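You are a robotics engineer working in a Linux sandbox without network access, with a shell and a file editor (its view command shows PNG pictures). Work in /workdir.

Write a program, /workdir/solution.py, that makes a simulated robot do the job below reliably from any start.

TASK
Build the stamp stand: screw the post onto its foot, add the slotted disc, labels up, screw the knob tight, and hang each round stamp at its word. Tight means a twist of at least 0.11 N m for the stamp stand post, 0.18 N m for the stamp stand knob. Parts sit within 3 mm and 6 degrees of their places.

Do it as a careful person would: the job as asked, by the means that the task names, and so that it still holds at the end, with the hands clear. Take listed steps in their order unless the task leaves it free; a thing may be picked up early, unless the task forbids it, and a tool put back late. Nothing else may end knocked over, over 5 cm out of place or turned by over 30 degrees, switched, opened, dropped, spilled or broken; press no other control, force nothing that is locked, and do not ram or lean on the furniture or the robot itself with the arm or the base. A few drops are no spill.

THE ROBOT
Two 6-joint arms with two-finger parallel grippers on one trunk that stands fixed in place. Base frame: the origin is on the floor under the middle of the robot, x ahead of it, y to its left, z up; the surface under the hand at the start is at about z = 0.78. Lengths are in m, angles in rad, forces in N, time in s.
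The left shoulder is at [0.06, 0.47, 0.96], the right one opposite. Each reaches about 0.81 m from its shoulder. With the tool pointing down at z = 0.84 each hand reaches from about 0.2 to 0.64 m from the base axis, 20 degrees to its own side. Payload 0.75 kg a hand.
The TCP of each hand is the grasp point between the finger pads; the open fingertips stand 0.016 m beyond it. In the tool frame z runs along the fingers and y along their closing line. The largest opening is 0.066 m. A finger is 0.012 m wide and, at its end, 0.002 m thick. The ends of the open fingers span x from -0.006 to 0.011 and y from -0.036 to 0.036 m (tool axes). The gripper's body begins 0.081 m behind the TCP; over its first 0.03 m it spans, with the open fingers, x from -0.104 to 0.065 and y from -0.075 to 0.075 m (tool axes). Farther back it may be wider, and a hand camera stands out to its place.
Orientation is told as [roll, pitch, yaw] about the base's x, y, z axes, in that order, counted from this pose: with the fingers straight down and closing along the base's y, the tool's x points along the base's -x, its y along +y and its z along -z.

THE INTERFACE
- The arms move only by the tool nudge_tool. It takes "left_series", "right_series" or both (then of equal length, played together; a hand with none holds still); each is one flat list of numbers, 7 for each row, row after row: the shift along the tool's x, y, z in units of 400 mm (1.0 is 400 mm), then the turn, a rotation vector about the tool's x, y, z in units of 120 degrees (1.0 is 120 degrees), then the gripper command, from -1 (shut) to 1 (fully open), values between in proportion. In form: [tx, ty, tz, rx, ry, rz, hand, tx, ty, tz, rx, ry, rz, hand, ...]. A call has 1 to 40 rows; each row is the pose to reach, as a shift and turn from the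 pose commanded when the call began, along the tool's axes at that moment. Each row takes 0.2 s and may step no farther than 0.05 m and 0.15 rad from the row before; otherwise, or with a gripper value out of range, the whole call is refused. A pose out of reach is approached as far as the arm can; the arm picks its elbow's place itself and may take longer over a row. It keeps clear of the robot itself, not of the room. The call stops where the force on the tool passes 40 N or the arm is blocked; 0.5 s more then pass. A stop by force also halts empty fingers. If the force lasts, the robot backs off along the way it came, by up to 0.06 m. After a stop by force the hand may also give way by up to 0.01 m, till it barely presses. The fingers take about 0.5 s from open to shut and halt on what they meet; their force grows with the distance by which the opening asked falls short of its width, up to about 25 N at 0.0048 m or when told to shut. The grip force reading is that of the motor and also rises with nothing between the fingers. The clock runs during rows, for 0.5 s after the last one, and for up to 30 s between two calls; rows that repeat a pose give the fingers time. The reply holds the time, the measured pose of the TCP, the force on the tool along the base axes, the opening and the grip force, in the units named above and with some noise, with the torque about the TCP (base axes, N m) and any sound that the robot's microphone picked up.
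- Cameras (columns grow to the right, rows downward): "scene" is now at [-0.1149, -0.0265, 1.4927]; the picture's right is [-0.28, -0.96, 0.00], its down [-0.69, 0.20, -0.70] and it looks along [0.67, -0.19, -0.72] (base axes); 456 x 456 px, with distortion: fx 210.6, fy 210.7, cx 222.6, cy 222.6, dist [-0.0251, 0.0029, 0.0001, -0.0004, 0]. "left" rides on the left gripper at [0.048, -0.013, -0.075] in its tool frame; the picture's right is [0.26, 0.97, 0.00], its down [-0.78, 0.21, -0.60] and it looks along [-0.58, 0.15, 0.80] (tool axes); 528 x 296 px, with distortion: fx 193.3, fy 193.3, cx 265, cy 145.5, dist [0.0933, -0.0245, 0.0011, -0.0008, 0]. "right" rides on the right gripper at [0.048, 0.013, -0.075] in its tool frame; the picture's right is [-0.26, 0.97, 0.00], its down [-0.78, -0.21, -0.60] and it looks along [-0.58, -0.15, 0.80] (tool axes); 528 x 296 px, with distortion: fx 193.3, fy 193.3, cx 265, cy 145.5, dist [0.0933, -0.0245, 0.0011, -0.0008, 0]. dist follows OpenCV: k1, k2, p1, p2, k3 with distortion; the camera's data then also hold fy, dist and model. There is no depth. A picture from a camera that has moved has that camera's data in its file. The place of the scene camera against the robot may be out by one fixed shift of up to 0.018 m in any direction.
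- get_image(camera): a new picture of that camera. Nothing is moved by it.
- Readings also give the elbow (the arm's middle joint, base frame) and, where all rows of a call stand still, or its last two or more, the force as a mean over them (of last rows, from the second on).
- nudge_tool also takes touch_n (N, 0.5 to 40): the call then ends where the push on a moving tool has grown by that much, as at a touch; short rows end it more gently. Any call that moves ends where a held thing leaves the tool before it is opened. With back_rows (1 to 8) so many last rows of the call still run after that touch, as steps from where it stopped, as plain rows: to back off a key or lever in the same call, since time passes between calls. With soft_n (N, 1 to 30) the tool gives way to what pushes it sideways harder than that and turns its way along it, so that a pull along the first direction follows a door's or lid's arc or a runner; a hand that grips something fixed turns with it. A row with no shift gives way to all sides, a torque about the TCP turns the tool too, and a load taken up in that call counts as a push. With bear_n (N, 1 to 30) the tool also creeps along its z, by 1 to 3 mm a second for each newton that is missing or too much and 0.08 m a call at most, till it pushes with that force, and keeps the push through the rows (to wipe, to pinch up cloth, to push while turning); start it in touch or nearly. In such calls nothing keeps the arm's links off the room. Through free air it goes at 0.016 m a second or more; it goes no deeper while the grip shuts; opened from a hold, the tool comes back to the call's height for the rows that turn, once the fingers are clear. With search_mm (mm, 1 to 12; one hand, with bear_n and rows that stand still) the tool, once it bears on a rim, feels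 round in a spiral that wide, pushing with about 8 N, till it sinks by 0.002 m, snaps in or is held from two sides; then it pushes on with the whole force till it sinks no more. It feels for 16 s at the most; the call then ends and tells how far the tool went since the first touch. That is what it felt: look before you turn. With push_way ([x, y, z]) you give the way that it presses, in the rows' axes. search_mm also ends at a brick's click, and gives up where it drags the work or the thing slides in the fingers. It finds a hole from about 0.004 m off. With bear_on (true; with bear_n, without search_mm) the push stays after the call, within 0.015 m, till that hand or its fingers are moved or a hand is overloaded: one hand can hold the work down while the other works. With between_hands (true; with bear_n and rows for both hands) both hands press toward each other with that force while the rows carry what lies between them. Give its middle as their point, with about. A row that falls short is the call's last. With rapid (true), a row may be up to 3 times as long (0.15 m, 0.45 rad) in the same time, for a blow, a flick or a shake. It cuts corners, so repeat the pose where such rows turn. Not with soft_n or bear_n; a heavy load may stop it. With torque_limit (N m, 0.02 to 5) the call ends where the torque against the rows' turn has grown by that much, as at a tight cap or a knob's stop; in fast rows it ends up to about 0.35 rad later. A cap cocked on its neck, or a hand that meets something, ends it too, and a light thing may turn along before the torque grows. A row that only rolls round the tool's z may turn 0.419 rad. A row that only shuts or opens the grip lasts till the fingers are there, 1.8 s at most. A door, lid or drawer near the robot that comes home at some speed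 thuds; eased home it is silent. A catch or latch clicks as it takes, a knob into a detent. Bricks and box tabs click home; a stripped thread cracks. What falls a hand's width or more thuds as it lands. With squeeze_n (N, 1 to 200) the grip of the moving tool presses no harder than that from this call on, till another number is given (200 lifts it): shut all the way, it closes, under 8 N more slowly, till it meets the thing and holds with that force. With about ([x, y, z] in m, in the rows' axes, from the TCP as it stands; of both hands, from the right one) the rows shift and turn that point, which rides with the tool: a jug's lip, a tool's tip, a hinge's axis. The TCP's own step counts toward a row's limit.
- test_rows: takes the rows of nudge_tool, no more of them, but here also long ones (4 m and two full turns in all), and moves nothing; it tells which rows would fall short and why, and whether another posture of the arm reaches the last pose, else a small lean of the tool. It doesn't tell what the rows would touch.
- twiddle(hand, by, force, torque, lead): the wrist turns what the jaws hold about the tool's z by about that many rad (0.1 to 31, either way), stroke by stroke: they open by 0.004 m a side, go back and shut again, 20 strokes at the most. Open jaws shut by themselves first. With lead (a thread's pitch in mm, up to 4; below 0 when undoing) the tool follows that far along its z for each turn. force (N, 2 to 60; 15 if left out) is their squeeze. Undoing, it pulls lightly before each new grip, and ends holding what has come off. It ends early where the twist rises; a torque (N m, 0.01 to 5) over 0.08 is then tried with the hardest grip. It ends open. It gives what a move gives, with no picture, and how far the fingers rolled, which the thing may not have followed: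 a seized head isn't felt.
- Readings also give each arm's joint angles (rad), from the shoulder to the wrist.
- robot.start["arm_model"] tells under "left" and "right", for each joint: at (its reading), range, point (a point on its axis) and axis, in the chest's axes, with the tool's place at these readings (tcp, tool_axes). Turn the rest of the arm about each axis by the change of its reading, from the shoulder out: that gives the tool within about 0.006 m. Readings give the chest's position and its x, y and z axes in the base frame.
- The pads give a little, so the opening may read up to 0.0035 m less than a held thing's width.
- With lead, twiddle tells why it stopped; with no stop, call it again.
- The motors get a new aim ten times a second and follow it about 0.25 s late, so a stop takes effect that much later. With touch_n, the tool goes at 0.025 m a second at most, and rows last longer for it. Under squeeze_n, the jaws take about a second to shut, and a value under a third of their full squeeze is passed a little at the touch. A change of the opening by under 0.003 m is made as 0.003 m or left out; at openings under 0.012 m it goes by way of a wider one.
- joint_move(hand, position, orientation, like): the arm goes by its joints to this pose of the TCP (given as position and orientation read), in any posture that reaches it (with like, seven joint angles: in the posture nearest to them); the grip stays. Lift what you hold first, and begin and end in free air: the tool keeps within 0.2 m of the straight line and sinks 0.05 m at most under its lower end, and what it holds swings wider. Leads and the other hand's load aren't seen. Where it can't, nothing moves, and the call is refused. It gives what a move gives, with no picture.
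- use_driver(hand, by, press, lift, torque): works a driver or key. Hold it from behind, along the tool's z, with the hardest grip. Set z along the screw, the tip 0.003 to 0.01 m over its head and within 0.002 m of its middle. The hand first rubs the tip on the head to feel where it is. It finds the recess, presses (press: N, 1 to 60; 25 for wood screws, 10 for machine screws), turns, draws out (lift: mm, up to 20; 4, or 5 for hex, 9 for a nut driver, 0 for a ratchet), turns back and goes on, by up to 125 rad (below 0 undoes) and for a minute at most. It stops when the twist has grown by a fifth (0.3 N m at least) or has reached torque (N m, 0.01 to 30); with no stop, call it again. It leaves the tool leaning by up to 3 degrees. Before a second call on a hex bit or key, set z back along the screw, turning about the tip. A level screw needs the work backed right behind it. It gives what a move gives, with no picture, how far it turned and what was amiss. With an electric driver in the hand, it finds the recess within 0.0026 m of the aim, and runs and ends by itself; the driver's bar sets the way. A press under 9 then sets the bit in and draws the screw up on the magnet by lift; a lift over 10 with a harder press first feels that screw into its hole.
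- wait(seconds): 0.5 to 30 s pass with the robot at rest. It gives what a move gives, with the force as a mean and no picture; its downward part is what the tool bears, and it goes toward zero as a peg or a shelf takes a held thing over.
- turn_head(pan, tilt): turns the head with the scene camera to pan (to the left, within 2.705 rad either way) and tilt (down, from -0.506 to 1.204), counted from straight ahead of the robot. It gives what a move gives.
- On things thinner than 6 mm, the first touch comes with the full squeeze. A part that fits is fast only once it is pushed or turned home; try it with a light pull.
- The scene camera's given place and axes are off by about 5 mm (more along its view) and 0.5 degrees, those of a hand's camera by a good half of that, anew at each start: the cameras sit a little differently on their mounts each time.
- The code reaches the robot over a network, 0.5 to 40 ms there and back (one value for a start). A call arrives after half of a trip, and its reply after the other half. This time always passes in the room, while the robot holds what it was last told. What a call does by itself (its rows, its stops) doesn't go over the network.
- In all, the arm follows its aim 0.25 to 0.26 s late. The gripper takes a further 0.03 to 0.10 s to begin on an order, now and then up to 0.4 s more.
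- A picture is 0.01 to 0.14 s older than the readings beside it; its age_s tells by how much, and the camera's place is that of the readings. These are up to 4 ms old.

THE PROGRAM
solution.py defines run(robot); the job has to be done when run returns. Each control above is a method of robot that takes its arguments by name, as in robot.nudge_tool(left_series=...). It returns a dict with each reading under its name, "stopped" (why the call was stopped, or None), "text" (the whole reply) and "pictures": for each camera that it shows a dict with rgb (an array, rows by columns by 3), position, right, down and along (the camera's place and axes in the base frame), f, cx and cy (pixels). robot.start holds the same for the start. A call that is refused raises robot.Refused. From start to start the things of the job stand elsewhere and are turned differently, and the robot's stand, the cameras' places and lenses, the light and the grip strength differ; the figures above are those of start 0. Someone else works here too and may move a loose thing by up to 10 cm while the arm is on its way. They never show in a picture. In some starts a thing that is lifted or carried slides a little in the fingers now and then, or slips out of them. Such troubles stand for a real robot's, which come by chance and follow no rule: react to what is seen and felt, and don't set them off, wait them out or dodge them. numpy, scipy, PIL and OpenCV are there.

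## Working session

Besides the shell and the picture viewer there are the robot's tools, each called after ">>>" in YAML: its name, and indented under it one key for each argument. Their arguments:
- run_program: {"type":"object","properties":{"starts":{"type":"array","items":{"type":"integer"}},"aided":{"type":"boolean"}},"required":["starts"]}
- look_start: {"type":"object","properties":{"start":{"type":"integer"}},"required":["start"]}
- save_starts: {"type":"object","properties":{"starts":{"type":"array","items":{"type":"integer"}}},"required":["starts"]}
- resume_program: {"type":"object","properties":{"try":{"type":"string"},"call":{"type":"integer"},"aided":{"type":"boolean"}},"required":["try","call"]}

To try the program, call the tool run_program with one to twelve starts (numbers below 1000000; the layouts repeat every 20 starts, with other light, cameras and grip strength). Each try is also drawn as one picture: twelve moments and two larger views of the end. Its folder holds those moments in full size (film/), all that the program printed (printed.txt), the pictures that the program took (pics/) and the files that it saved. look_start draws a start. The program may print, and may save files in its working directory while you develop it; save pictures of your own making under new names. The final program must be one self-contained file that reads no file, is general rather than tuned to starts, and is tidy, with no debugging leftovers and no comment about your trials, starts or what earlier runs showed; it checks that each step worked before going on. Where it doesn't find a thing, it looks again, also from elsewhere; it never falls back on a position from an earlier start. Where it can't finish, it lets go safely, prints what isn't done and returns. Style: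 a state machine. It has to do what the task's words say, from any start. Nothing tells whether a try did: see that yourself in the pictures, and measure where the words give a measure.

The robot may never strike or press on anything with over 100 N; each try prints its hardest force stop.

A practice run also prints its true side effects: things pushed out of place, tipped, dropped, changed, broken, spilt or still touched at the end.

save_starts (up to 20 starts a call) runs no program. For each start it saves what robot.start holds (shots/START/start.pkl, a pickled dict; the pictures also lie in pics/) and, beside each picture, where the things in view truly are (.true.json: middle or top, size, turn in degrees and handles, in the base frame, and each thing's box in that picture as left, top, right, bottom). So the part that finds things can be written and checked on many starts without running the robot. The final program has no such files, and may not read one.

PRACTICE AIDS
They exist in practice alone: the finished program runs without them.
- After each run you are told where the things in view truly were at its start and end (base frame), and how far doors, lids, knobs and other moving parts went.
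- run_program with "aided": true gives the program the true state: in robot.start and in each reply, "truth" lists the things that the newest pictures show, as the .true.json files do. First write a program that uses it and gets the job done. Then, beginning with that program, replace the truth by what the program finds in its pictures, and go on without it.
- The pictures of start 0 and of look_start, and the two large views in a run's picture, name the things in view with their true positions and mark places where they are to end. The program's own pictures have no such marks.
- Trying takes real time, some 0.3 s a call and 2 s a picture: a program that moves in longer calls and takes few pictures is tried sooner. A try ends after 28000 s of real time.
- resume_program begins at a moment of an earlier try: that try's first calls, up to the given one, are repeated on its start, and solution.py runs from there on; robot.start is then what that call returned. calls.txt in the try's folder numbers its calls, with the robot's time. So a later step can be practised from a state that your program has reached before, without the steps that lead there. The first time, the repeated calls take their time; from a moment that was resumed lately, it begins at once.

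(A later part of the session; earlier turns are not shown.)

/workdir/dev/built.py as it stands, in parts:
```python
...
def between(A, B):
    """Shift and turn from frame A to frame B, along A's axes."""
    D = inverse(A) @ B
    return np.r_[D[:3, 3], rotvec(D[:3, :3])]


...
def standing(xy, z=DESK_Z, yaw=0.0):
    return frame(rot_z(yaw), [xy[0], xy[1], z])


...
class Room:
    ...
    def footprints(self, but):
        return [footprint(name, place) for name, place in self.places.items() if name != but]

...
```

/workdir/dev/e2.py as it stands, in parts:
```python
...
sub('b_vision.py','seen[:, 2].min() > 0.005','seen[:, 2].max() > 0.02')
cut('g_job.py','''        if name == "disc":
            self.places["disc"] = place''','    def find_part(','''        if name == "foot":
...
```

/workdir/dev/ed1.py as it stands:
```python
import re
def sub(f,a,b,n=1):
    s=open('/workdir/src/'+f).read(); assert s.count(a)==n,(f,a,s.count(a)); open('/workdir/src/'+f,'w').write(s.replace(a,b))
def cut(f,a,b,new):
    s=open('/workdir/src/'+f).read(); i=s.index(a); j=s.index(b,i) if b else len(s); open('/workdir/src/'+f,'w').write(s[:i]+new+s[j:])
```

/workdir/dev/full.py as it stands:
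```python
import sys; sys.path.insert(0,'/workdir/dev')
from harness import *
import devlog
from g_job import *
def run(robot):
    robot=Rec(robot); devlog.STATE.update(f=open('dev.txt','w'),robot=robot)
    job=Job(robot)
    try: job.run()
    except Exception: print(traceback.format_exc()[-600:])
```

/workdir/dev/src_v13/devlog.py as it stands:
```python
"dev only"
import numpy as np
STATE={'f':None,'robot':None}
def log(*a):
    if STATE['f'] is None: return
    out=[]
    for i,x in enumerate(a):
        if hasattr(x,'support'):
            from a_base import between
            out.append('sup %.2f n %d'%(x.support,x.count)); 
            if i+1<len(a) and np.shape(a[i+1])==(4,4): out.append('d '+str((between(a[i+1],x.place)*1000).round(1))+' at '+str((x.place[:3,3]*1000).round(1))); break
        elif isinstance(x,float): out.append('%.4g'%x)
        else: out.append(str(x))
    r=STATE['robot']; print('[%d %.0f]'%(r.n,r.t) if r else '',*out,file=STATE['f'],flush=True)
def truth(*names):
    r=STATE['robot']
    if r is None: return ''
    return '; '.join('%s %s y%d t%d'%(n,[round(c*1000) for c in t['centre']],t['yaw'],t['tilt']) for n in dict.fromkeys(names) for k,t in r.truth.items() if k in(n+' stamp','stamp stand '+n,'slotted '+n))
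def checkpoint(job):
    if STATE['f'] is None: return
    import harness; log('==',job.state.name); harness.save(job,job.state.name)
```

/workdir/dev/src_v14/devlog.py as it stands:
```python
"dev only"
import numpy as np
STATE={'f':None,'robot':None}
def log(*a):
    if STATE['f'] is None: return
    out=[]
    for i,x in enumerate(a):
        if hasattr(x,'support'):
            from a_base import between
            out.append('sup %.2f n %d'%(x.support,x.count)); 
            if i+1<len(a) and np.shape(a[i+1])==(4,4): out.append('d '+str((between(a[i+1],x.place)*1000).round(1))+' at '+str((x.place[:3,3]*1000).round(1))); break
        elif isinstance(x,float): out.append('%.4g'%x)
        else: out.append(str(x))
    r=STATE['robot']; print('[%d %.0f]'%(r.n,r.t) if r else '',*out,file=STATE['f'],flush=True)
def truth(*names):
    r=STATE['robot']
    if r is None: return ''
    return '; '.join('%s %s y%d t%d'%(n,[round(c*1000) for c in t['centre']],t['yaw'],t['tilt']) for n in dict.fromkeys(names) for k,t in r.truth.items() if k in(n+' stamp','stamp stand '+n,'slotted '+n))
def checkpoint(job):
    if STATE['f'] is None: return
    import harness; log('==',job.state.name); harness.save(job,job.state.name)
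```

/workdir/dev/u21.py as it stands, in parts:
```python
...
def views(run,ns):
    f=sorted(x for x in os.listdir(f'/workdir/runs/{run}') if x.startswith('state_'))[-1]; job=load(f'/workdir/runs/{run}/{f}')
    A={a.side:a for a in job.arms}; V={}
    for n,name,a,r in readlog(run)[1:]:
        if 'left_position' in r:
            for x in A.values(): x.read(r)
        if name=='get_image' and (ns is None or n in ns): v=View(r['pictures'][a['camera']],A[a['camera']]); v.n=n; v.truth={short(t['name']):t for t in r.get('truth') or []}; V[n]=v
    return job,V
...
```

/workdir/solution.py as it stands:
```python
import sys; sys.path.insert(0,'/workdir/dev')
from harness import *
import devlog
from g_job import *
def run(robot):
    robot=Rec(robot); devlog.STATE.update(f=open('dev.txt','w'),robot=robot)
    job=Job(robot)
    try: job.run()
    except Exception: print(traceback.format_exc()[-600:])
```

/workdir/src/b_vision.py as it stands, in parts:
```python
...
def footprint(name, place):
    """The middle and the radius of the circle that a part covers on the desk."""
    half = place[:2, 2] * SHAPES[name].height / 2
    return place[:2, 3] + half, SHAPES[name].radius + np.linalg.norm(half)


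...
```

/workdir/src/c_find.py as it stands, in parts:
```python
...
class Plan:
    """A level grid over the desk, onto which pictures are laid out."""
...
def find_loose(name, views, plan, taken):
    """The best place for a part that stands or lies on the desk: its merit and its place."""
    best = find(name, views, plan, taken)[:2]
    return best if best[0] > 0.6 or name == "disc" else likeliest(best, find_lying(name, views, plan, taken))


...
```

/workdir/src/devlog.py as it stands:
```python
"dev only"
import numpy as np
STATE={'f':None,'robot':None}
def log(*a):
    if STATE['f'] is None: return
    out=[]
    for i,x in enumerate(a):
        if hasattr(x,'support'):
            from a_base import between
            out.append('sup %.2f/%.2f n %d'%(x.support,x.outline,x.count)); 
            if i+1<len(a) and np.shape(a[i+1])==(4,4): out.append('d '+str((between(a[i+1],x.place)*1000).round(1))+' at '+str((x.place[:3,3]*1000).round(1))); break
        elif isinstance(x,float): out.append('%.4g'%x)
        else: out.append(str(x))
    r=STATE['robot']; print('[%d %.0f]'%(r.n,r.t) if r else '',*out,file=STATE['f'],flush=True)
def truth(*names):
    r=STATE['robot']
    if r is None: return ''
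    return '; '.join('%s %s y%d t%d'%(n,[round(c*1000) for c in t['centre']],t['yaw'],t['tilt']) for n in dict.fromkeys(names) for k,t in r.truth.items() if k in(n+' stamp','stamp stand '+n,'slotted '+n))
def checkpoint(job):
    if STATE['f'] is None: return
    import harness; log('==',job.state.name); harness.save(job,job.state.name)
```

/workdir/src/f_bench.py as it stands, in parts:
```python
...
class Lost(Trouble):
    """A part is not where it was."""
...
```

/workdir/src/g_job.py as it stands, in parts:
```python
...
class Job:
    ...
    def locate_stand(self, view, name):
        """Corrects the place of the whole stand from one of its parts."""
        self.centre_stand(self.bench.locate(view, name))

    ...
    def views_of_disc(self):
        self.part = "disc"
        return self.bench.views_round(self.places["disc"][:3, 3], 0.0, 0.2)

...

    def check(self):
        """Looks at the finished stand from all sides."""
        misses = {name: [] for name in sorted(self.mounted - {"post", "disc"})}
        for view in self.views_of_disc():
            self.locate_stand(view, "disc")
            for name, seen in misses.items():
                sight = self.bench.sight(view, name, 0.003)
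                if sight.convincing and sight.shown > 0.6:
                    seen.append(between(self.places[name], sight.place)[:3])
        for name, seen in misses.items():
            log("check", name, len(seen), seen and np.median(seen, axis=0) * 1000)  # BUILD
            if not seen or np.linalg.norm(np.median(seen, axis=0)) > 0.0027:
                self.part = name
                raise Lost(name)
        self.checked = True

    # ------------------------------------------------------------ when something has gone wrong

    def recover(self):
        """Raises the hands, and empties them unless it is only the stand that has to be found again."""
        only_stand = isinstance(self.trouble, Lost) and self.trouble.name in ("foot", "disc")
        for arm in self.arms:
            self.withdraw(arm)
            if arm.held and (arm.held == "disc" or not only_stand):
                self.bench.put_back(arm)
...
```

```bash
cd /workdir/dev; cat > e3.py <<'E'
from ed1 import *
cut('g_job.py','    def check(self):','    # ------------------------------------------------------------ when something','''    def check(self):
        """Looks at the finished stand from all sides."""
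        misses = collections.defaultdict(list)
        for view in self.views_of_disc():
            self.locate_stand(view, "disc")
            for name in sorted(self.mounted - {"post", "disc"}):
                sight = self.bench.sight(view, name, 0.003)
                if sight.count and sight.shown > 0.5:
                    miss = np.linalg.norm(between(self.places[name], sight.place)[:3])
                    misses[name].append(miss if sight.convincing else np.inf)
        for name, seen in misses.items():
            log("check", name, np.array(seen) * 1000)  # BUILD
            if min(seen) > 0.0025:
                self.part = name
                raise Lost(name)
        self.checked = True

''')
E
python3 e3.py; python3 replay2.py CHECK 014_start6 014_start15 014_start31; grep -h check re_014_start{6,15,31}.txt | cut -d' ' -f4- | tr '\n' ';'
cat > u24.py <<'E'
from u21 import *
import time
job,V=views('014_start14',range(74,91)); vs=list(V.values()); job.places['post']=standing((.31,-.3))
taken=[(m,r+.004) for m,r in job.room.footprints(but='post')]
for w in (vs[4:],vs[:4],vs):
    t=time.time(); plan=Plan(high=(job.room.back+.1,.42)); m,p=find_loose('post',w,plan,taken); print(m,p[:3,2:].T,time.time()-t,footprint('post',p))
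E
python3 u24.py
```

```text
copy [0.88 0.97 0.95];draft [1.33 1.04 1.05];due [1.61 1.76 2.23];knob [1.15 1.09 1.44 1.31];posted [1.44 1.56];rush [1.63 0.76];sent [1.65 1.78 1.57];audit [1.29 1.23];credit [1.56 1.31 1.5 ];void [1.29 1.59 1.72];final [0.39];credit [0.92 0.88 1.26];draft [1.14 1.49 2.18];due [0.94 1.07 0.92];final [1.53  inf 1.58];knob [1.57 1.25 1.56 1.58];posted [1.19 0.74 0.86];void [1.26 1.09 1.41];copy [0.96 0.86 0.95];rush [1.08];sent [1.2  1.25 1.32];audit [1.04];audit [1.19 1.03];copy [1.4  1.27 1.46];due [0.97 0.29];final [0.73 0.75 0.98];knob [1.32 1.16 1.33 1.6 ];posted [1.43 1.58 1.1 ];sent [0.92];draft [1.61 0.73];void [0.93 0.83 1.05];credit [1.02];rush [0.62 0.8 ];0.43796113 [[-0.87  0.49  0.  ]
 [ 0.27 -0.4   0.79]] 7.058300971984863 (array([ 0.22, -0.37]), np.float64(0.06789983215851259))
0.39398992 [[-0.92  0.38  0.  ]
 [ 0.28 -0.39  0.79]] 6.874065399169922 (array([ 0.22, -0.37]), np.float64(0.06789994869800539))
0.41469926 [[ 0.    0.    1.  ]
 [ 0.33 -0.09  0.78]] 9.37188196182251 (array([ 0.33, -0.09]), np.float64(0.0099))
```

```bash
cd /workdir; cp dev/full.py solution.py; rm -rf dev/src_v15; cp -r src dev/src_v15
```

```text
(no output)
```

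>>> run_program:
  starts: [14,40,41,43,44,47,48,50,52,53,56,57]
  aided: true

```text
start 14: the simulator could not run this start; take another

start 40: the program ran to its end; ended at 1238 s after 609 calls; force stops 0; side effects: none; picture: runs/015_start40/film.png
truly, at the start (base frame, m): stamp stand foot middle [0.334, -0.17, 0.797], turned 91.0 degrees; slotted disc middle [0.351, -0.49, 0.79], turned -37.0 degrees; void stamp middle [0.305, -0.077, 0.814], turned -112.0 degrees; rush stamp middle [0.382, -0.266, 0.814], turned -115.0 degrees; due stamp middle [0.387, 0.038, 0.814], turned -161.0 degrees; posted stamp middle [0.268, -0.319, 0.814], turned -77.0 degrees; sent stamp middle [0.383, -0.026, 0.814], turned -148.0 degrees; copy stamp middle [0.46, -0.331, 0.814], turned -96.0 degrees; audit stamp middle [0.268, 0.042, 0.814], turned -114.0 degrees; draft stamp middle [0.366, -0.321, 0.814], turned -105.0 degrees; final stamp middle [0.309, -0.013, 0.814], turned -56.0 degrees; credit stamp middle [0.328, 0.072, 0.814], turned 27.0 degrees; stamp stand post middle [0.356, 0.121, 0.838], turned -62.0 degrees; stamp stand knob middle [0.305, 0.129, 0.789], turned -114.0 degrees; rubber stamp middle [0.54, -0.34, 0.817], turned -90.0 degrees; blunt pencil middle [0.522, -0.503, 0.784], turned -92.0 degrees
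truly, at the end (base frame, m): stamp stand foot middle [0.332, -0.168, 0.797], turned 90.0 degrees; slotted disc middle [0.332, -0.168, 0.897], turned 16.0 degrees; void stamp middle [0.35, -0.231, 0.876], turned 79.0 degrees; rush stamp middle [0.382, -0.266, 0.814], turned -115.0 degrees; due stamp middle [0.398, -0.171, 0.876], turned 94.0 degrees; posted stamp middle [0.387, -0.131, 0.876], turned -112.0 degrees; sent stamp middle [0.355, -0.105, 0.876], turned -151.0 degrees; copy stamp middle [0.312, -0.104, 0.876], turned -44.0 degrees; audit stamp middle [0.279, -0.127, 0.876], turned -113.0 degrees; draft stamp middle [0.266, -0.165, 0.876], turned -15.0 degrees; final stamp middle [0.277, -0.204, 0.876], turned 84.0 degrees; credit stamp middle [0.31, -0.23, 0.876], turned -83.0 degrees; stamp stand knob middle [0.332, -0.168, 0.916], turned -86.0 degrees; blunt pencil middle [0.522, -0.503, 0.784], turned -92.0 degrees; postal scale tare key middle [0.502, 0.505, 0.81], slid to -0.0 (shut 0.0, open 0.002); blunt pencil middle [0.546, -0.503, 0.784], turned -91.0 degrees
truly, parts that move: seal embosser lever turns from 0 (shut) to 50 (open) degrees: -0 at the start, -0 to -0 on the way, -0 at the end; badge slot punch lever turns from 0 (shut) to 50 (open) degrees: -0 at the start, -0 to -0 on the way, -0 at the end; postal scale tare key slides from 0 (shut) to 2 (open) mm: -0 at the start, -0 to -0 on the way, -0 at the end
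There is no sign of the rush stamp.
PLACE_DISC: the disc is not where it was
Not done: the rush stamp is not in its place.

start 41: the simulator could not run this start; take another

start 43: the program ran to its end; ended at 1156 s after 592 calls; force stops 0; side effects: none; picture: runs/015_start43/film.png
truly, at the start (base frame, m): stamp stand foot middle [0.364, -0.153, 0.797], turned -111.0 degrees; slotted disc middle [0.362, -0.456, 0.79], turned -32.0 degrees; void stamp middle [0.321, -0.046, 0.814], turned 98.0 degrees; rush stamp middle [0.395, -0.305, 0.814], turned -90.0 degrees; due stamp middle [0.454, 0.002, 0.814], turned -121.0 degrees; posted stamp middle [0.277, -0.304, 0.814], turned -86.0 degrees; sent stamp middle [0.375, -0.02, 0.814], turned 177.0 degrees; copy stamp middle [0.46, -0.274, 0.814], turned -72.0 degrees; audit stamp middle [0.251, -0.086, 0.814], turned -79.0 degrees; draft stamp middle [0.258, -0.218, 0.814], turned 177.0 degrees; final stamp middle [0.294, 0.051, 0.814], turned 0.0 degrees; credit stamp middle [0.42, 0.069, 0.814], turned -118.0 degrees; stamp stand post middle [0.373, 0.102, 0.838], turned -99.0 degrees; stamp stand knob middle [0.414, 0.213, 0.789], turned 122.0 degrees; rubber stamp middle [0.54, -0.34, 0.817], turned -90.0 degrees; blunt pencil middle [0.522, -0.503, 0.784], turned -92.0 degrees
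truly, at the end (base frame, m): stamp stand foot middle [0.36, -0.12, 0.797], turned -163.0 degrees; slotted disc middle [0.36, -0.12, 0.897], turned -3.0 degrees; void stamp middle [0.358, -0.186, 0.876], turned 128.0 degrees; rush stamp middle [0.398, -0.175, 0.876], turned -136.0 degrees; due stamp middle [0.422, -0.144, 0.876], turned 21.0 degrees; posted stamp middle [0.425, -0.102, 0.876], turned -34.0 degrees; sent stamp middle [0.402, -0.066, 0.876], turned 64.0 degrees; copy stamp middle [0.364, -0.053, 0.876], turned -148.0 degrees; audit stamp middle [0.324, -0.064, 0.876], turned -114.0 degrees; draft stamp middle [0.297, -0.096, 0.876], turned -42.0 degrees; final stamp middle [0.296, -0.137, 0.876], turned 140.0 degrees; credit stamp middle [0.32, -0.172, 0.876], turned 145.0 degrees; stamp stand knob middle [0.36, -0.12, 0.916], turned 160.0 degrees; blunt pencil middle [0.522, -0.503, 0.784], turned -92.0 degrees; postal scale tare key middle [0.502, 0.505, 0.81], slid to -0.0 (shut 0.0, open 0.002); blunt pencil middle [0.546, -0.503, 0.784], turned -91.0 degrees
truly, parts that move: seal embosser lever turns from 0 (shut) to 50 (open) degrees: -0 at the start, -0 to -0 on the way, -0 at the end; badge slot punch lever turns from 0 (shut) to 50 (open) degrees: -0 at the start, -0 to -0 on the way, -0 at the end; postal scale tare key slides from 0 (shut) to 2 (open) mm: -0 at the start, -0 to -0 on the way, -0 at the end
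PLACE_DISC: the disc does not go onto the stud
The stamp stand is built.

start 44: the simulator could not run this start; take another

start 47: the program ran to its end; ended at 1080 s after 567 calls; force stops 0; side effects: none; picture: runs/015_start47/film.png
truly, at the start (base frame, m): stamp stand foot middle [0.453, -0.173, 0.797], turned -134.0 degrees; slotted disc middle [0.384, -0.527, 0.79], turned -85.0 degrees; void stamp middle [0.321, -0.065, 0.814], turned -72.0 degrees; rush stamp middle [0.391, -0.356, 0.814], turned -62.0 degrees; due stamp middle [0.516, 0.099, 0.814], turned 34.0 degrees; posted stamp middle [0.446, -0.405, 0.814], turned -1.0 degrees; sent stamp middle [0.411, -0.059, 0.814], turned 14.0 degrees; copy stamp middle [0.514, -0.307, 0.814], turned 15.0 degrees; audit stamp middle [0.408, 0.1, 0.814], turned -85.0 degrees; draft stamp middle [0.333, -0.215, 0.814], turned -65.0 degrees; final stamp middle [0.3, -0.124, 0.814], turned 107.0 degrees; credit stamp middle [0.296, 0.022, 0.814], turned -98.0 degrees; stamp stand post middle [0.458, 0.13, 0.838], turned -52.0 degrees; stamp stand knob middle [0.317, 0.123, 0.789], turned 43.0 degrees; seal embosser lever middle [0.659, 0.01, 0.899], turned to -0.0 degrees (shut 0.0, open 50.0); seal embosser middle [0.645, 0.01, 0.824], turned -90.0 degrees
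truly, at the end (base frame, m): stamp stand foot middle [0.451, -0.172, 0.797], turned -137.0 degrees; slotted disc middle [0.451, -0.172, 0.897], turned -31.0 degrees; void stamp middle [0.416, -0.229, 0.876], turned 116.0 degrees; rush stamp middle [0.457, -0.238, 0.876], turned -126.0 degrees; due stamp middle [0.494, -0.222, 0.876], turned 5.0 degrees; posted stamp middle [0.516, -0.186, 0.876], turned 36.0 degrees; sent stamp middle [0.512, -0.147, 0.876], turned 105.0 degrees; copy stamp middle [0.485, -0.115, 0.876], turned 95.0 degrees; audit stamp middle [0.445, -0.106, 0.876], turned -130.0 degrees; draft stamp middle [0.407, -0.122, 0.876], turned -122.0 degrees; final stamp middle [0.386, -0.156, 0.876], turned -113.0 degrees; credit stamp middle [0.389, -0.197, 0.876], turned -33.0 degrees; stamp stand post middle [0.451, -0.172, 0.86], turned -108.0 degrees; stamp stand knob middle [0.451, -0.172, 0.916], turned -98.0 degrees; postal scale tare key middle [0.552, 0.505, 0.81], slid to -0.0 (shut 0.0, open 0.002); blunt pencil middle [0.572, -0.503, 0.784], turned -92.0 degrees
truly, parts that move: seal embosser lever turns from 0 (shut) to 50 (open) degrees: -0 at the start, -0 to -0 on the way, -0 at the end; badge slot punch lever turns from 0 (shut) to 50 (open) degrees: -0 at the start, -0 to -0 on the way, -0 at the end; postal scale tare key slides from 0 (shut) to 2 (open) mm: -0 at the start, -0 to -0 on the way, -0 at the end
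The stamp stand is built.

start 48: the simulator could not run this start; take another

start 50: the program ran to its end; ended at 819 s after 446 calls; force stops 0; side effects: none; picture: runs/015_start50/film.png
truly, at the start (base frame, m): stamp stand foot middle [0.358, -0.237, 0.797], turned 121.0 degrees; slotted disc middle [0.348, -0.519, 0.79], turned 48.0 degrees; void stamp middle [0.343, -0.079, 0.814], turned -139.0 degrees; rush stamp middle [0.379, -0.35, 0.814], turned -100.0 degrees; due stamp middle [0.437, -0.028, 0.814], turned -98.0 degrees; posted stamp middle [0.271, -0.353, 0.814], turned 117.0 degrees; sent stamp middle [0.466, -0.143, 0.814], turned -79.0 degrees; copy stamp middle [0.467, -0.322, 0.814], turned -102.0 degrees; audit stamp middle [0.287, -0.005, 0.814], turned -103.0 degrees; draft stamp middle [0.25, -0.267, 0.814], turned -89.0 degrees; final stamp middle [0.27, -0.066, 0.814], turned 137.0 degrees; credit stamp middle [0.401, -0.081, 0.814], turned -1.0 degrees; stamp stand post middle [0.457, 0.087, 0.838], turned -72.0 degrees; stamp stand knob middle [0.321, 0.093, 0.789], turned -108.0 degrees; rubber stamp middle [0.54, -0.39, 0.817], turned -90.0 degrees; seal embosser lever middle [0.609, -0.04, 0.899], turned to -0.0 degrees (shut 0.0, open 50.0)
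truly, at the end (base frame, m): stamp stand foot middle [0.357, -0.236, 0.797], turned 120.0 degrees; slotted disc middle [0.357, -0.236, 0.897], turned 104.0 degrees; void stamp middle [0.422, -0.22, 0.876], turned 141.0 degrees; rush stamp middle [0.402, -0.183, 0.876], turned -156.0 degrees; due stamp middle [0.361, -0.17, 0.876], turned -133.0 degrees; posted stamp middle [0.323, -0.179, 0.876], turned 166.0 degrees; sent stamp middle [0.296, -0.21, 0.876], turned -40.0 degrees; copy stamp middle [0.293, -0.251, 0.876], turned -95.0 degrees; audit stamp middle [0.315, -0.287, 0.876], turned 139.0 degrees; draft stamp middle [0.353, -0.304, 0.876], turned 179.0 degrees; final stamp middle [0.392, -0.292, 0.876], turned 87.0 degrees; credit stamp middle [0.419, -0.261, 0.876], turned -110.0 degrees; stamp stand post middle [0.357, -0.236, 0.86], turned -89.0 degrees; stamp stand knob middle [0.357, -0.236, 0.916], turned -133.0 degrees; postal scale tare key middle [0.502, 0.455, 0.81], slid to -0.0 (shut 0.0, open 0.002); blunt pencil middle [0.522, -0.553, 0.784], turned -92.0 degrees
truly, parts that move: seal embosser lever turns from 0 (shut) to 50 (open) degrees: -0 at the start, -0 to -0 on the way, -0 at the end; badge slot punch lever turns from 0 (shut) to 50 (open) degrees: -0 at the start, -0 to -0 on the way, -0 at the end; postal scale tare key slides from 0 (shut) to 2 (open) mm: -0 at the start, -0 to -0 on the way, -0 at the end
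The stamp stand is built.

start 52: the program ran to its end; ended at 888 s after 456 calls; force stops 0; side effects: none; picture: runs/015_start52/film.png
truly, at the start (base frame, m): stamp stand foot middle [0.366, -0.201, 0.797], turned 107.0 degrees; slotted disc middle [0.363, -0.493, 0.79], turned -138.0 degrees; void stamp middle [0.401, -0.077, 0.814], turned 22.0 degrees; rush stamp middle [0.388, -0.323, 0.814], turned -73.0 degrees; due stamp middle [0.43, 0.07, 0.814], turned -51.0 degrees; posted stamp middle [0.284, -0.326, 0.814], turned -89.0 degrees; sent stamp middle [0.42, -0.023, 0.814], turned -84.0 degrees; copy stamp middle [0.454, -0.34, 0.814], turned -102.0 degrees; audit stamp middle [0.303, 0.082, 0.814], turned -27.0 degrees; draft stamp middle [0.329, -0.323, 0.814], turned -84.0 degrees; final stamp middle [0.251, -0.033, 0.814], turned -99.0 degrees; credit stamp middle [0.3, -0.024, 0.814], turned 13.0 degrees; stamp stand post middle [0.358, -0.019, 0.838], turned -91.0 degrees; stamp stand knob middle [0.43, 0.193, 0.789], turned -11.0 degrees; rubber stamp middle [0.54, -0.34, 0.817], turned -90.0 degrees; rubber stamp middle [0.54, -0.26, 0.817], turned -94.0 degrees
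truly, at the end (base frame, m): stamp stand foot middle [0.366, -0.199, 0.797], turned 106.0 degrees; slotted disc middle [0.367, -0.199, 0.897], turned -94.0 degrees; void stamp middle [0.301, -0.194, 0.876], turned 97.0 degrees; rush stamp middle [0.31, -0.233, 0.876], turned -174.0 degrees; due stamp middle [0.343, -0.261, 0.876], turned -145.0 degrees; posted stamp middle [0.383, -0.264, 0.876], turned -179.0 degrees; sent stamp middle [0.418, -0.242, 0.876], turned 2.0 degrees; copy stamp middle [0.433, -0.204, 0.876], turned 170.0 degrees; audit stamp middle [0.423, -0.163, 0.876], turned 7.0 degrees; draft stamp middle [0.392, -0.137, 0.876], turned -67.0 degrees; final stamp middle [0.351, -0.134, 0.876], turned -132.0 degrees; credit stamp middle [0.316, -0.156, 0.876], turned 62.0 degrees; stamp stand knob middle [0.366, -0.199, 0.916], turned 44.0 degrees; blunt pencil middle [0.522, -0.503, 0.784], turned -92.0 degrees; postal scale tare key middle [0.502, 0.505, 0.81], slid to -0.0 (shut 0.0, open 0.002); blunt pencil middle [0.546, -0.503, 0.784], turned -91.0 degrees
truly, parts that move: seal embosser lever turns from 0 (shut) to 50 (open) degrees: -0 at the start, -0 to -0 on the way, -0 at the end; badge slot punch lever turns from 0 (shut) to 50 (open) degrees: -0 at the start, -0 to -0 on the way, -0 at the end; postal scale tare key slides from 0 (shut) to 2 (open) mm: -0 at the start, -0 to -0 on the way, -0 at the end
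The stamp stand is built.

start 53: the simulator could not run this start; take another

start 56: the simulator could not run this start; take another

start 57: the simulator could not run this start; take another
```

```bash
cd /workdir; ls -d runs/015*; for r in runs/015*; do echo $r $(ls $r | wc -l) $(tail -n1 $r/dev.txt 2>/dev/null | cut -c1-80); done; df -h /workdir | tail -1; du -sh runs dev; free -m; dmesg 2>/dev/null | tail -3
```

```text
runs/015_start14
runs/015_start40
runs/015_start41
runs/015_start43
runs/015_start44
runs/015_start47
runs/015_start48
runs/015_start50
runs/015_start52
runs/015_start53
runs/015_start56
runs/015_start57
runs/015_start14 6 [46 75] find posted 0.76 5
runs/015_start40 31 [606 1226] == FINISH
runs/015_start41 6 [46 72] find disc 0.85 4
runs/015_start43 31 [589 1144] == FINISH
runs/015_start44 6 [0 0] == SURVEY
runs/015_start47 27 [564 1068] == FINISH
runs/015_start48 6 [46 73] find due 0.75 8
runs/015_start50 27 [443 806] == FINISH
runs/015_start52 27 [453 876] == FINISH
runs/015_start53 6 [0 0] == SURVEY
runs/015_start56 6 [46 74] find audit 0.8 6
runs/015_start57 6 [46 73] find credit 0.75 5
/dev/vda        252G  6.5G   75G   8% /
1.7G	runs
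3.5G	dev
               total        used        free      shared  buff/cache   available
Mem:            3984         358        3585          13         263        3626
Swap:              0           0           0
```

```bash
cd /workdir; grep -h "find \|TROUBLE\|stand by\|on stand\|closer" runs/015_start40/dev.txt | cut -c1-150 | tr '\n' ';' ; echo; grep -n "== PLACE_DISC" -A28 runs/015_start43/dev.txt | cut -c1-170 | head -60
```

```text
[46 72] find disc 0.83 4;[46 72] find foot 0.81 7;[46 72] find void 0.72 5;[46 72] find rush 0.36 6;[46 72] find due 0.79 7;[46 72] find posted 0.71 4;[46 72] find sent 0.77 5;[46 72] find copy 0.8 4;[46 72] find audit 0.64 5;[46 72] find draft 0.68 6;[46 72] find disc 0.84 4;[46 72] find foot 0.81 7;[46 72] find void 0.75 4;[46 72] find rush 0.35 6;[46 72] find due 0.76 6;[46 72] find posted 0.71 4;[46 72] find sent 0.76 7;[46 72] find copy 0.73 4;[46 72] find audit 0.75 5;[46 72] find draft 0.6 6;[46 72] find final 0.75 6;[46 72] find credit 0.69 4;[46 72] find post 0.84 5;[46 72] find knob 0.74 8;[55 128] refind rush 0.36266273 [[ 0.    0.    1.  ];[64 158] closer rush 0.16906372 [[ 0.    0.    1.  ];[64 158] refind rush 0.30717322 [[ 0.    0.    1.  ];[73 189] closer rush 0 False rush [382, -266, 814] y-115 t0;[82 216] refind rush 0.37197918 [[ 0.    0.    1.  ];[91 244] closer rush 0.22047898 [[ 0.    0.    1.  ];[91 244] refind rush 0.3082501 [[ 0.    0.    1.  ];[100 272] closer rush 0.13680449 [[ 0.    0.    1.  ];[144 360] refind rush 0.31044704 [[ 0.    0.    1.  ];[153 388] closer rush 0.24055988 [[ 0.    0.    1.  ];[153 388] refind rush 0 False rush [382, -266, 814] y-115 t0;[247 544] TROUBLE the disc is not where it was;[259 571] stand by knob 0 False knob [305, 129, 789] y-114 t0;[259 571] stand by disc 0 False disc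 [351, -490, 790] y-37 t0;[259 571] stand by foot 0.72528654 [ 0.32 -0.17  0.78] foot [333, -169, 797] y91 t0;[268 600] on stand disc 0 disc [351, -490, 790] y-37 t0;[268 600] refind disc 0.83196676 [[ 0.    0.    1.  ];
74:[151 275] == PLACE_DISC
75-[151 275] take disc 0 0
76-[153 282] locate disc sup 1.00/1.00 n 124 d [-1.2 -0.8 -0.4  4.7 -0.1 -2.1] at [ 357.4 -454.9  779.6]
77-[155 285] locate disc sup 0.99/1.00 n 106 d [-0.2 -0.3  0.3  3.7 -1.6  0.3] at [ 357.2 -455.1  779.8]
78-[155 285] grip disc [ 0.25  0.5   0.5  -0.34  0.34 -2.59] disc [362, -456, 790] y-32 t0
79-[159 294] held disc sup 0.87/0.99 n 95 d [ 0.5 -0.   0.1  5.  -3.   1.6] at [ 358.2 -138.3  926. ]
80-[161 297] glide 0 [ 0.25 -0.4  -1.94]
81-[161 297] over disc disc [362, -138, 930] y13 t0; post [360, -138, 860] y-139 t0
82-[162 298] short [1.29 1.16 1.99] [3.5, 4.1, 2.3] disc [363, -137, 928] y15 t4; post [360, -138, 860] y-139 t0
83-[163 302] short [ 4.07  5.92 23.27] [2.0, 3.4, 18.9] disc [365, -133, 924] y21 t36; post [360, -138, 860] y-139 t0
84-[165 304] held disc sup 0.37/0.51 n 91 d [   1.9   -2.    -7.   -36.2   79.3 -245.2] at [ 363.4 -139.6  920.3]
85-[167 311] glide 0 [-0.16  0.43 -1.06]
86-[167 311] over disc disc [361, -139, 938] y19 t40; post [360, -138, 860] y-139 t0
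87-[168 312] short [0.12 0.24 2.06] [3.3, 3.0, -0.3] disc [362, -140, 934] y19 t39; post [360, -138, 860] y-139 t0
88-[169 315] short [ 2.67  5.54 22.89] [-2.5, -0.4, 14.5] disc [365, -134, 923] y21 t36; post [360, -138, 860] y-139 t0
89-[171 318] held disc sup 0.28/0.38 n 90 d [ -0.8   2.1  -0.    8.2   3.9 130.3] at [ 356.  -135.8  929.1]
90-[176 330] glide 1 [ 0.3  -0.33 -0.11]
91-[176 330] over disc disc [360, -139, 939] y19 t39; post [360, -138, 860] y-139 t0
92-[177 331] short [0.38 0.36 1.88] [1.3, -0.1, -2.4] disc [360, -138, 934] y19 t39; post [360, -138, 860] y-139 t0
93-[178 334] short [ 4.5   4.77 22.7 ] [2.2, 1.5, 19.2] disc [364, -133, 923] y20 t36; post [360, -138, 860] y-139 t0
94-[180 337] held disc sup 0.30/0.43 n 87 d [  -0.6   -0.3   -3.3  -79.5  193.1 -256.7] at [ 357.7 -140.   926.5]
95-[185 349] glide 1 [0.4  0.2  0.23]
96-[185 349] over disc disc [360, -141, 939] y19 t39; post [360, -138, 860] y-139 t0
97-[186 350] short [0.78 0.99 2.71] [3.7, 3.6, -0.4] disc [361, -140, 934] y20 t39; post [360, -138, 860] y-139 t0
98-[186 350] TROUBLE the disc does not go onto the stud
99-[186 350] == RECOVER
100-[193 363] held disc sup 0.38/0.46 n 87 d [ -2.1   0.6  -0.6 -37.8 128.4 118.5] at [ 357.2 -453.3  822.4]
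101-[198 374] locate disc sup 0.98/0.98 n 127 d [ -1.   -0.1  -0.5   2.3  -0.7 210.9] at [ 356.2 -455.   779.5]
102-[201 380] == SEARCH
--
110:[218 429] == PLACE_DISC
111-[218 429] take disc 0 0
112-[220 437] locate disc sup 0.97/0.98 n 93 d [-1.6 -0.9 -0.4  4.3 -2.6  0.4] at [ 356.  -454.7  779.6]
113-[222 440] locate disc sup 0.99/0.99 n 90 d [ 0.2 -0.4 -0.1  3.9 -1.9 -1.3] at [ 356.1 -455.1  779.5]
114-[222 440] grip disc [-0.93  0.28 -0.45 -0.31 -0.05 -5.04] disc [360, -456, 790] y-20 t0
115-[226 449] held disc sup 0.87/0.99 n 86 d [ 0.5 -0.1  0.   5.2 -3.8  0.9] at [ 356.5 -137.7  926.9]
116-[228 452] glide 0 [-0.45 -0.38 -1.52]
117-[228 452] over disc disc [360, -137, 931] y25 t0; post [360, -138, 860] y-139 t0
118-[229 453] short [-0.18 -0.16 -0.62] [3.1, 2.3, -1.4] disc [360, -137, 925] y25 t0; post [360, -138, 860] y-139 t0
119-[230 456] short [-0.04 -0.37  3.3 ] [3.4, 2.3, 8.8] disc [360, -137, 897] y25 t0; post [360, -138, 860] y-139 t0
120-[231 456] held disc sup 0.88/1.00 n 86 d [ 0.   0.   0.   1.4 -0.4  1.5] at [ 357.4 -137.1  886. ]
121-[231 456] rests [ -0.28  -0.23  -1.18   0.87  -0.27 -59.93]
122-[235 460] locate disc sup 0.95/0.98 n 122 d [-0.3  0.  -1.3  1.7 -1.5  1.1] at [ 357.2 -137.   885.9]
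123-[235 460] placed disc [360, -137, 897] y25 t0; post [360, -138, 860] y-139 t0
124-[235 460] == PLACE_KNOB
125-[235 460] take knob inf None
126-[235 460] shift knob left [0.25 0.07] 0
127-[238 473] locate knob sup 0.68/0.88 n 49 d [ 1.4 -1.  -1.1  1.8  4.5 -0.1] at [413.4 211.5 778.9]
128-[240 476] locate knob sup 0.60/0.90 n 45 d [ 0.1 -0.1 -0.  -1.8  2.8  0. ] at [413.5 211.5 778.9]
129-[240 476] grip knob [ 0.25 -0.7   0.41 -3.31  4.15  2.17] knob [414, 213, 789] y122 t0
130-[244 484] held knob sup 0.48/0.96 n 28 d [ 0.2  0.   0.3 -1.6 -5.   0. ] at [247.3  72.7 820.1]
131-[249 491] locate knob sup 0.64/0.98 n 49 d [-0.3  0.1 -1.1 -2.4  1.6  0. ] at [248.8  73.8 778.9]
132-[252 502] locate knob sup 0.86/1.00 n 49 d [-2.4 -0.3 -2.  -1.5 -2.9 -0. ] at [246.7  74.9 777. ]
133-[254 505] locate knob sup 0.57/0.91 n 48 d [ 0.1 -0.1 -0.  -1.5  1.4  0.1] at [246.7  74.7 776.9]
134-[255 506] grip knob [-0.56 -0.22  0.06 -0.15 -2.05  0.33] knob [250, 75, 789] y124 t0
135-[259 515] held knob sup 0.86/0.95 n 29 d [ 0.  -0.3  0.2  1.9 -5.7 -0. ] at [ 358.3 -136.8  928.7]
136-[259 515] locate disc sup 0.92/0.99 n 105 d [-0.2 -0.3 -0.1  0.9 -0.8 -0.2] at [ 357.2 -137.3  885.8]
137-[270 533] glide 3 [-1.06 -0.47 -0.61]
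138-[270 533] over knob knob [359, -138, 929] y-169 t0; disc [360, -137, 897] y25 t0
```

```bash
cd /workdir; grep -B3 "TROUBLE" runs/015_start40/dev.txt | cut -c1-170; for r in runs/015_start{40,43,47,50,52}; do echo $r; grep -h "stroke.*True\|tighten\|gap" $r/dev.txt | cut -c1-170 | sed 's/\[\([-0-9]*\), \([-0-9]*\), \([0-9]*\)\] y/\1,\2 y/g; s/ t0//g; s/^\[[0-9]* [0-9]*\] //' | awk '/^tighten/{printf "%s(%s %s) ",$2,$5,$8;next}{print}' ; done; for r in runs/015_start{40,43,47,50,52}; do grep -h -A3 "glide" $r/dev.txt | grep "glide\|short\|over" | cut -d' ' -f3- | awk '/^glide/{g=$0;next}/^over/{printf "\n%s %s",$2,g;next}{split($0,a,"]"); printf " | %s]",a[1]}'; done; echo
```

```text
[243 534] take disc 0 0
[245 541] locate disc sup 0.98/0.99 n 91 d [ 1.  -0.9 -0.3  3.8 -3.  -2.6] at [ 341.6 -491.7  779.7]
[247 544] locate disc sup 0.21/0.21 n 8 d [  -0.6    0.4   -0.    -0.1    0.1 -118.4] at [ 340.9 -491.5  779.7]
[247 544] TROUBLE the disc is not where it was
runs/015_start40
stroke 0.2 True 0.8874 -0.19 [-1.4, -2.1, 0.2] post 333,-169 y-70; foot 333,-169 y91; disc 351,-490 y-37
0.2233(y-75; y91;) 0.2033(y-78; y91;) gap 0.7337 post 333,-169 y-78; foot 333,-169 y91; disc 351,-490 y-37
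stroke 0.2 True 2.676 -0.15 [-2.4, -1.0, 0.5] knob 332,-168 y-75; foot 332,-168 y91; disc 332,-167 y17
0.3(y-80; y91;) 0.43(y-86; y90;) gap -0.06395 knob 332,-168 y-86; foot 332,-168 y90; disc 332,-167 y16
runs/015_start43
stroke 0.41 True 1.124 -0.25 [2.2, 2.1, 2.4] post 360,-138 y-139; foot 360,-138 y-138; disc 362,-456 y-32
0.14(y-139; y-138;) 0.2333(y-139; y-139;) gap 1.26 post 360,-138 y-139; foot 360,-138 y-139; disc 362,-456 y-32
stroke 0.2 True -2.464 -0.19 [-2.7, -3.1, -0.4] knob 360,-120 y165; foot 360,-120 y-162; disc 360,-120 y2
0.2167(y160; y-162;) 0.3133(y159; y-163;) gap -0.3311 knob 360,-120 y159; foot 360,-120 y-163; disc 360,-120 y-3
runs/015_start47
stroke 0.2 True 0.5811 -0.21 [-5.2, -2.8, -0.2] post 452,-171 y-101; foot 452,-171 y-135; disc 384,-527 y-85
0.1833(y-106; y-135;) 0.2367(y-107; y-135;) gap 0.644 post 452,-171 y-107; foot 452,-171 y-135; disc 384,-527 y-85
stroke 0.41 True 2.55 -0.22 [-1.3, -1.1, -0.3] knob 452,-172 y-92; foot 452,-172 y-137; disc 451,-172 y-26
0.21(y-96; y-137;) 0.3733(y-99; y-137;) gap -0.03625 knob 451,-172 y-99; foot 451,-172 y-137; disc 451,-172 y-32
runs/015_start50
stroke 0.2 True 0.8854 -0.13 [-0.4, -0.1, -0.2] post 357,-236 y-77; foot 357,-236 y121; disc 348,-519 y48
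0.2(y-83; y122;) 0.18(y-87; y122;) gap 0.03298 post 357,-236 y-87; foot 357,-236 y122; disc 348,-519 y48
stroke 0.2 True -2.239 -0.24 [-0.7, 0.4, 1.5] knob 357,-236 y-122; foot 357,-236 y120; disc 357,-236 y106
0.3067(y-128; y120;) 0.4767(y-133; y120;) gap -0.1432 knob 357,-236 y-133; foot 357,-236 y120; disc 357,-236 y104
runs/015_start52
stroke 0.2 True 1.075 -0.19 [-3.4, -3.1, -1.0] post 366,-201 y-118; foot 366,-201 y108; disc 363,-493 y-138
0.19(y-121; y108;) 0.21(y-123; y108;) gap -0.0002092 post 366,-201 y-123; foot 366,-201 y108; disc 363,-493 y-138
stroke 0.2 True -2.447 -0.21 [-2.4, -0.5, 0.0] knob 366,-199 y54; foot 366,-199 y106; disc 367,-199 y-87
0.2233(y49; y106;) 0.39(y44; y106;) gap -0.03015 knob 366,-199 y44; foot 366,-199 y106; disc 367,-199 y-94

post glide 1 [0.   0.54 0.05] | short [0.58 0.14 0.74] | short [0.1  0.45 4.18]
disc glide 2 [-0.07  0.13 -1.21] | short [ 0.11 -0.05  0.63] | short [ 0.59 -0.22  3.56]
knob glide 3 [-0.11  0.39 -0.27] | short [-0.75 -0.33  1.15] | short [-0.5  -0.18  5.4 ]
post glide 0 [-0.25 -0.4   0.65] | short [2.49 1.08 4.81]
post glide 0 [-0.13  0.44 -0.75] | short [0.84 1.78 4.34]
post glide 0 [-0.15  0.12  0.41] | short [1.34 0.51 3.98]
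post glide 0 [-0.08 -0.68 -0.18] | short [0.36 0.16 0.15] | short [2.51 1.1  4.2 ]
disc glide 0 [ 0.25 -0.4  -1.94] | short [1.29 1.16 1.99] | short [ 4.07  5.92 23.27]
disc glide 0 [-0.16  0.43 -1.06] | short [0.12 0.24 2.06] | short [ 2.67  5.54 22.89]
disc glide 1 [ 0.3  -0.33 -0.11] | short [0.38 0.36 1.88] | short [ 4.5   4.77 22.7 ]
disc glide 1 [0.4  0.2  0.23] | short [0.78 0.99 2.71]
disc glide 0 [-0.45 -0.38 -1.52] | short [-0.18 -0.16 -0.62] | short [-0.04 -0.37  3.3 ]
knob glide 3 [-1.06 -0.47 -0.61] | short [-0.16 -0.31  0.62] | short [0.38 0.07 4.98]
knob glide 2 [-0.54 -0.56 -0.19] | short [-0.68  0.03  1.22] | short [-0.12  0.19  4.72]
post glide 1 [ 0.14  0.5  -4.6 ] | short [ 0.17 -0.35  0.97] | short [ 1.19 -0.06  2.17]
disc glide 0 [-0.35 -0.56 -1.74] | short [2.01 1.13 3.54]
disc glide 1 [ 0.44 -0.62 -1.37] | short [ 0.85 -0.13  3.17]
disc glide 3 [ 0.77  1.22 -1.72] | short [1.51 0.97 3.37]
disc glide 3 [-0.09 -0.21 -0.24] | short [ 0.43  0.2  -1.1 ] | short [0.68 0.42 3.7 ]
knob glide 0 [-0.   -0.6   1.03] | short [0.39 0.7  0.52] | short [0.07 0.56 5.41]
post glide 0 [ 0.32  0.12 -0.19] | short [0.71 0.16 0.2 ] | short [2.15 1.44 3.97]
disc glide 1 [-0.46  0.09 -2.05] | short [0.33 0.16 0.48] | short [1.17 0.73 3.71]
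knob glide 0 [-0.29 -0.47  0.26] | short [ 0.57 -0.11  0.95] | short [ 0.87 -0.22  5.33]
post glide 0 [-0.08 -0.37 -0.32] | short [ 0.5  -0.24  0.65] | short [0.3  0.31 4.38]
disc glide 0 [ 0.05  0.31 -0.39] | short [-0.09 -0.   -0.43] | short [1.03 0.74 4.44]
knob glide 1 [-0.32 -0.18  0.13] | short [-0.25 -0.28  1.03] | short [-0.2  -0.25  5.44]
```

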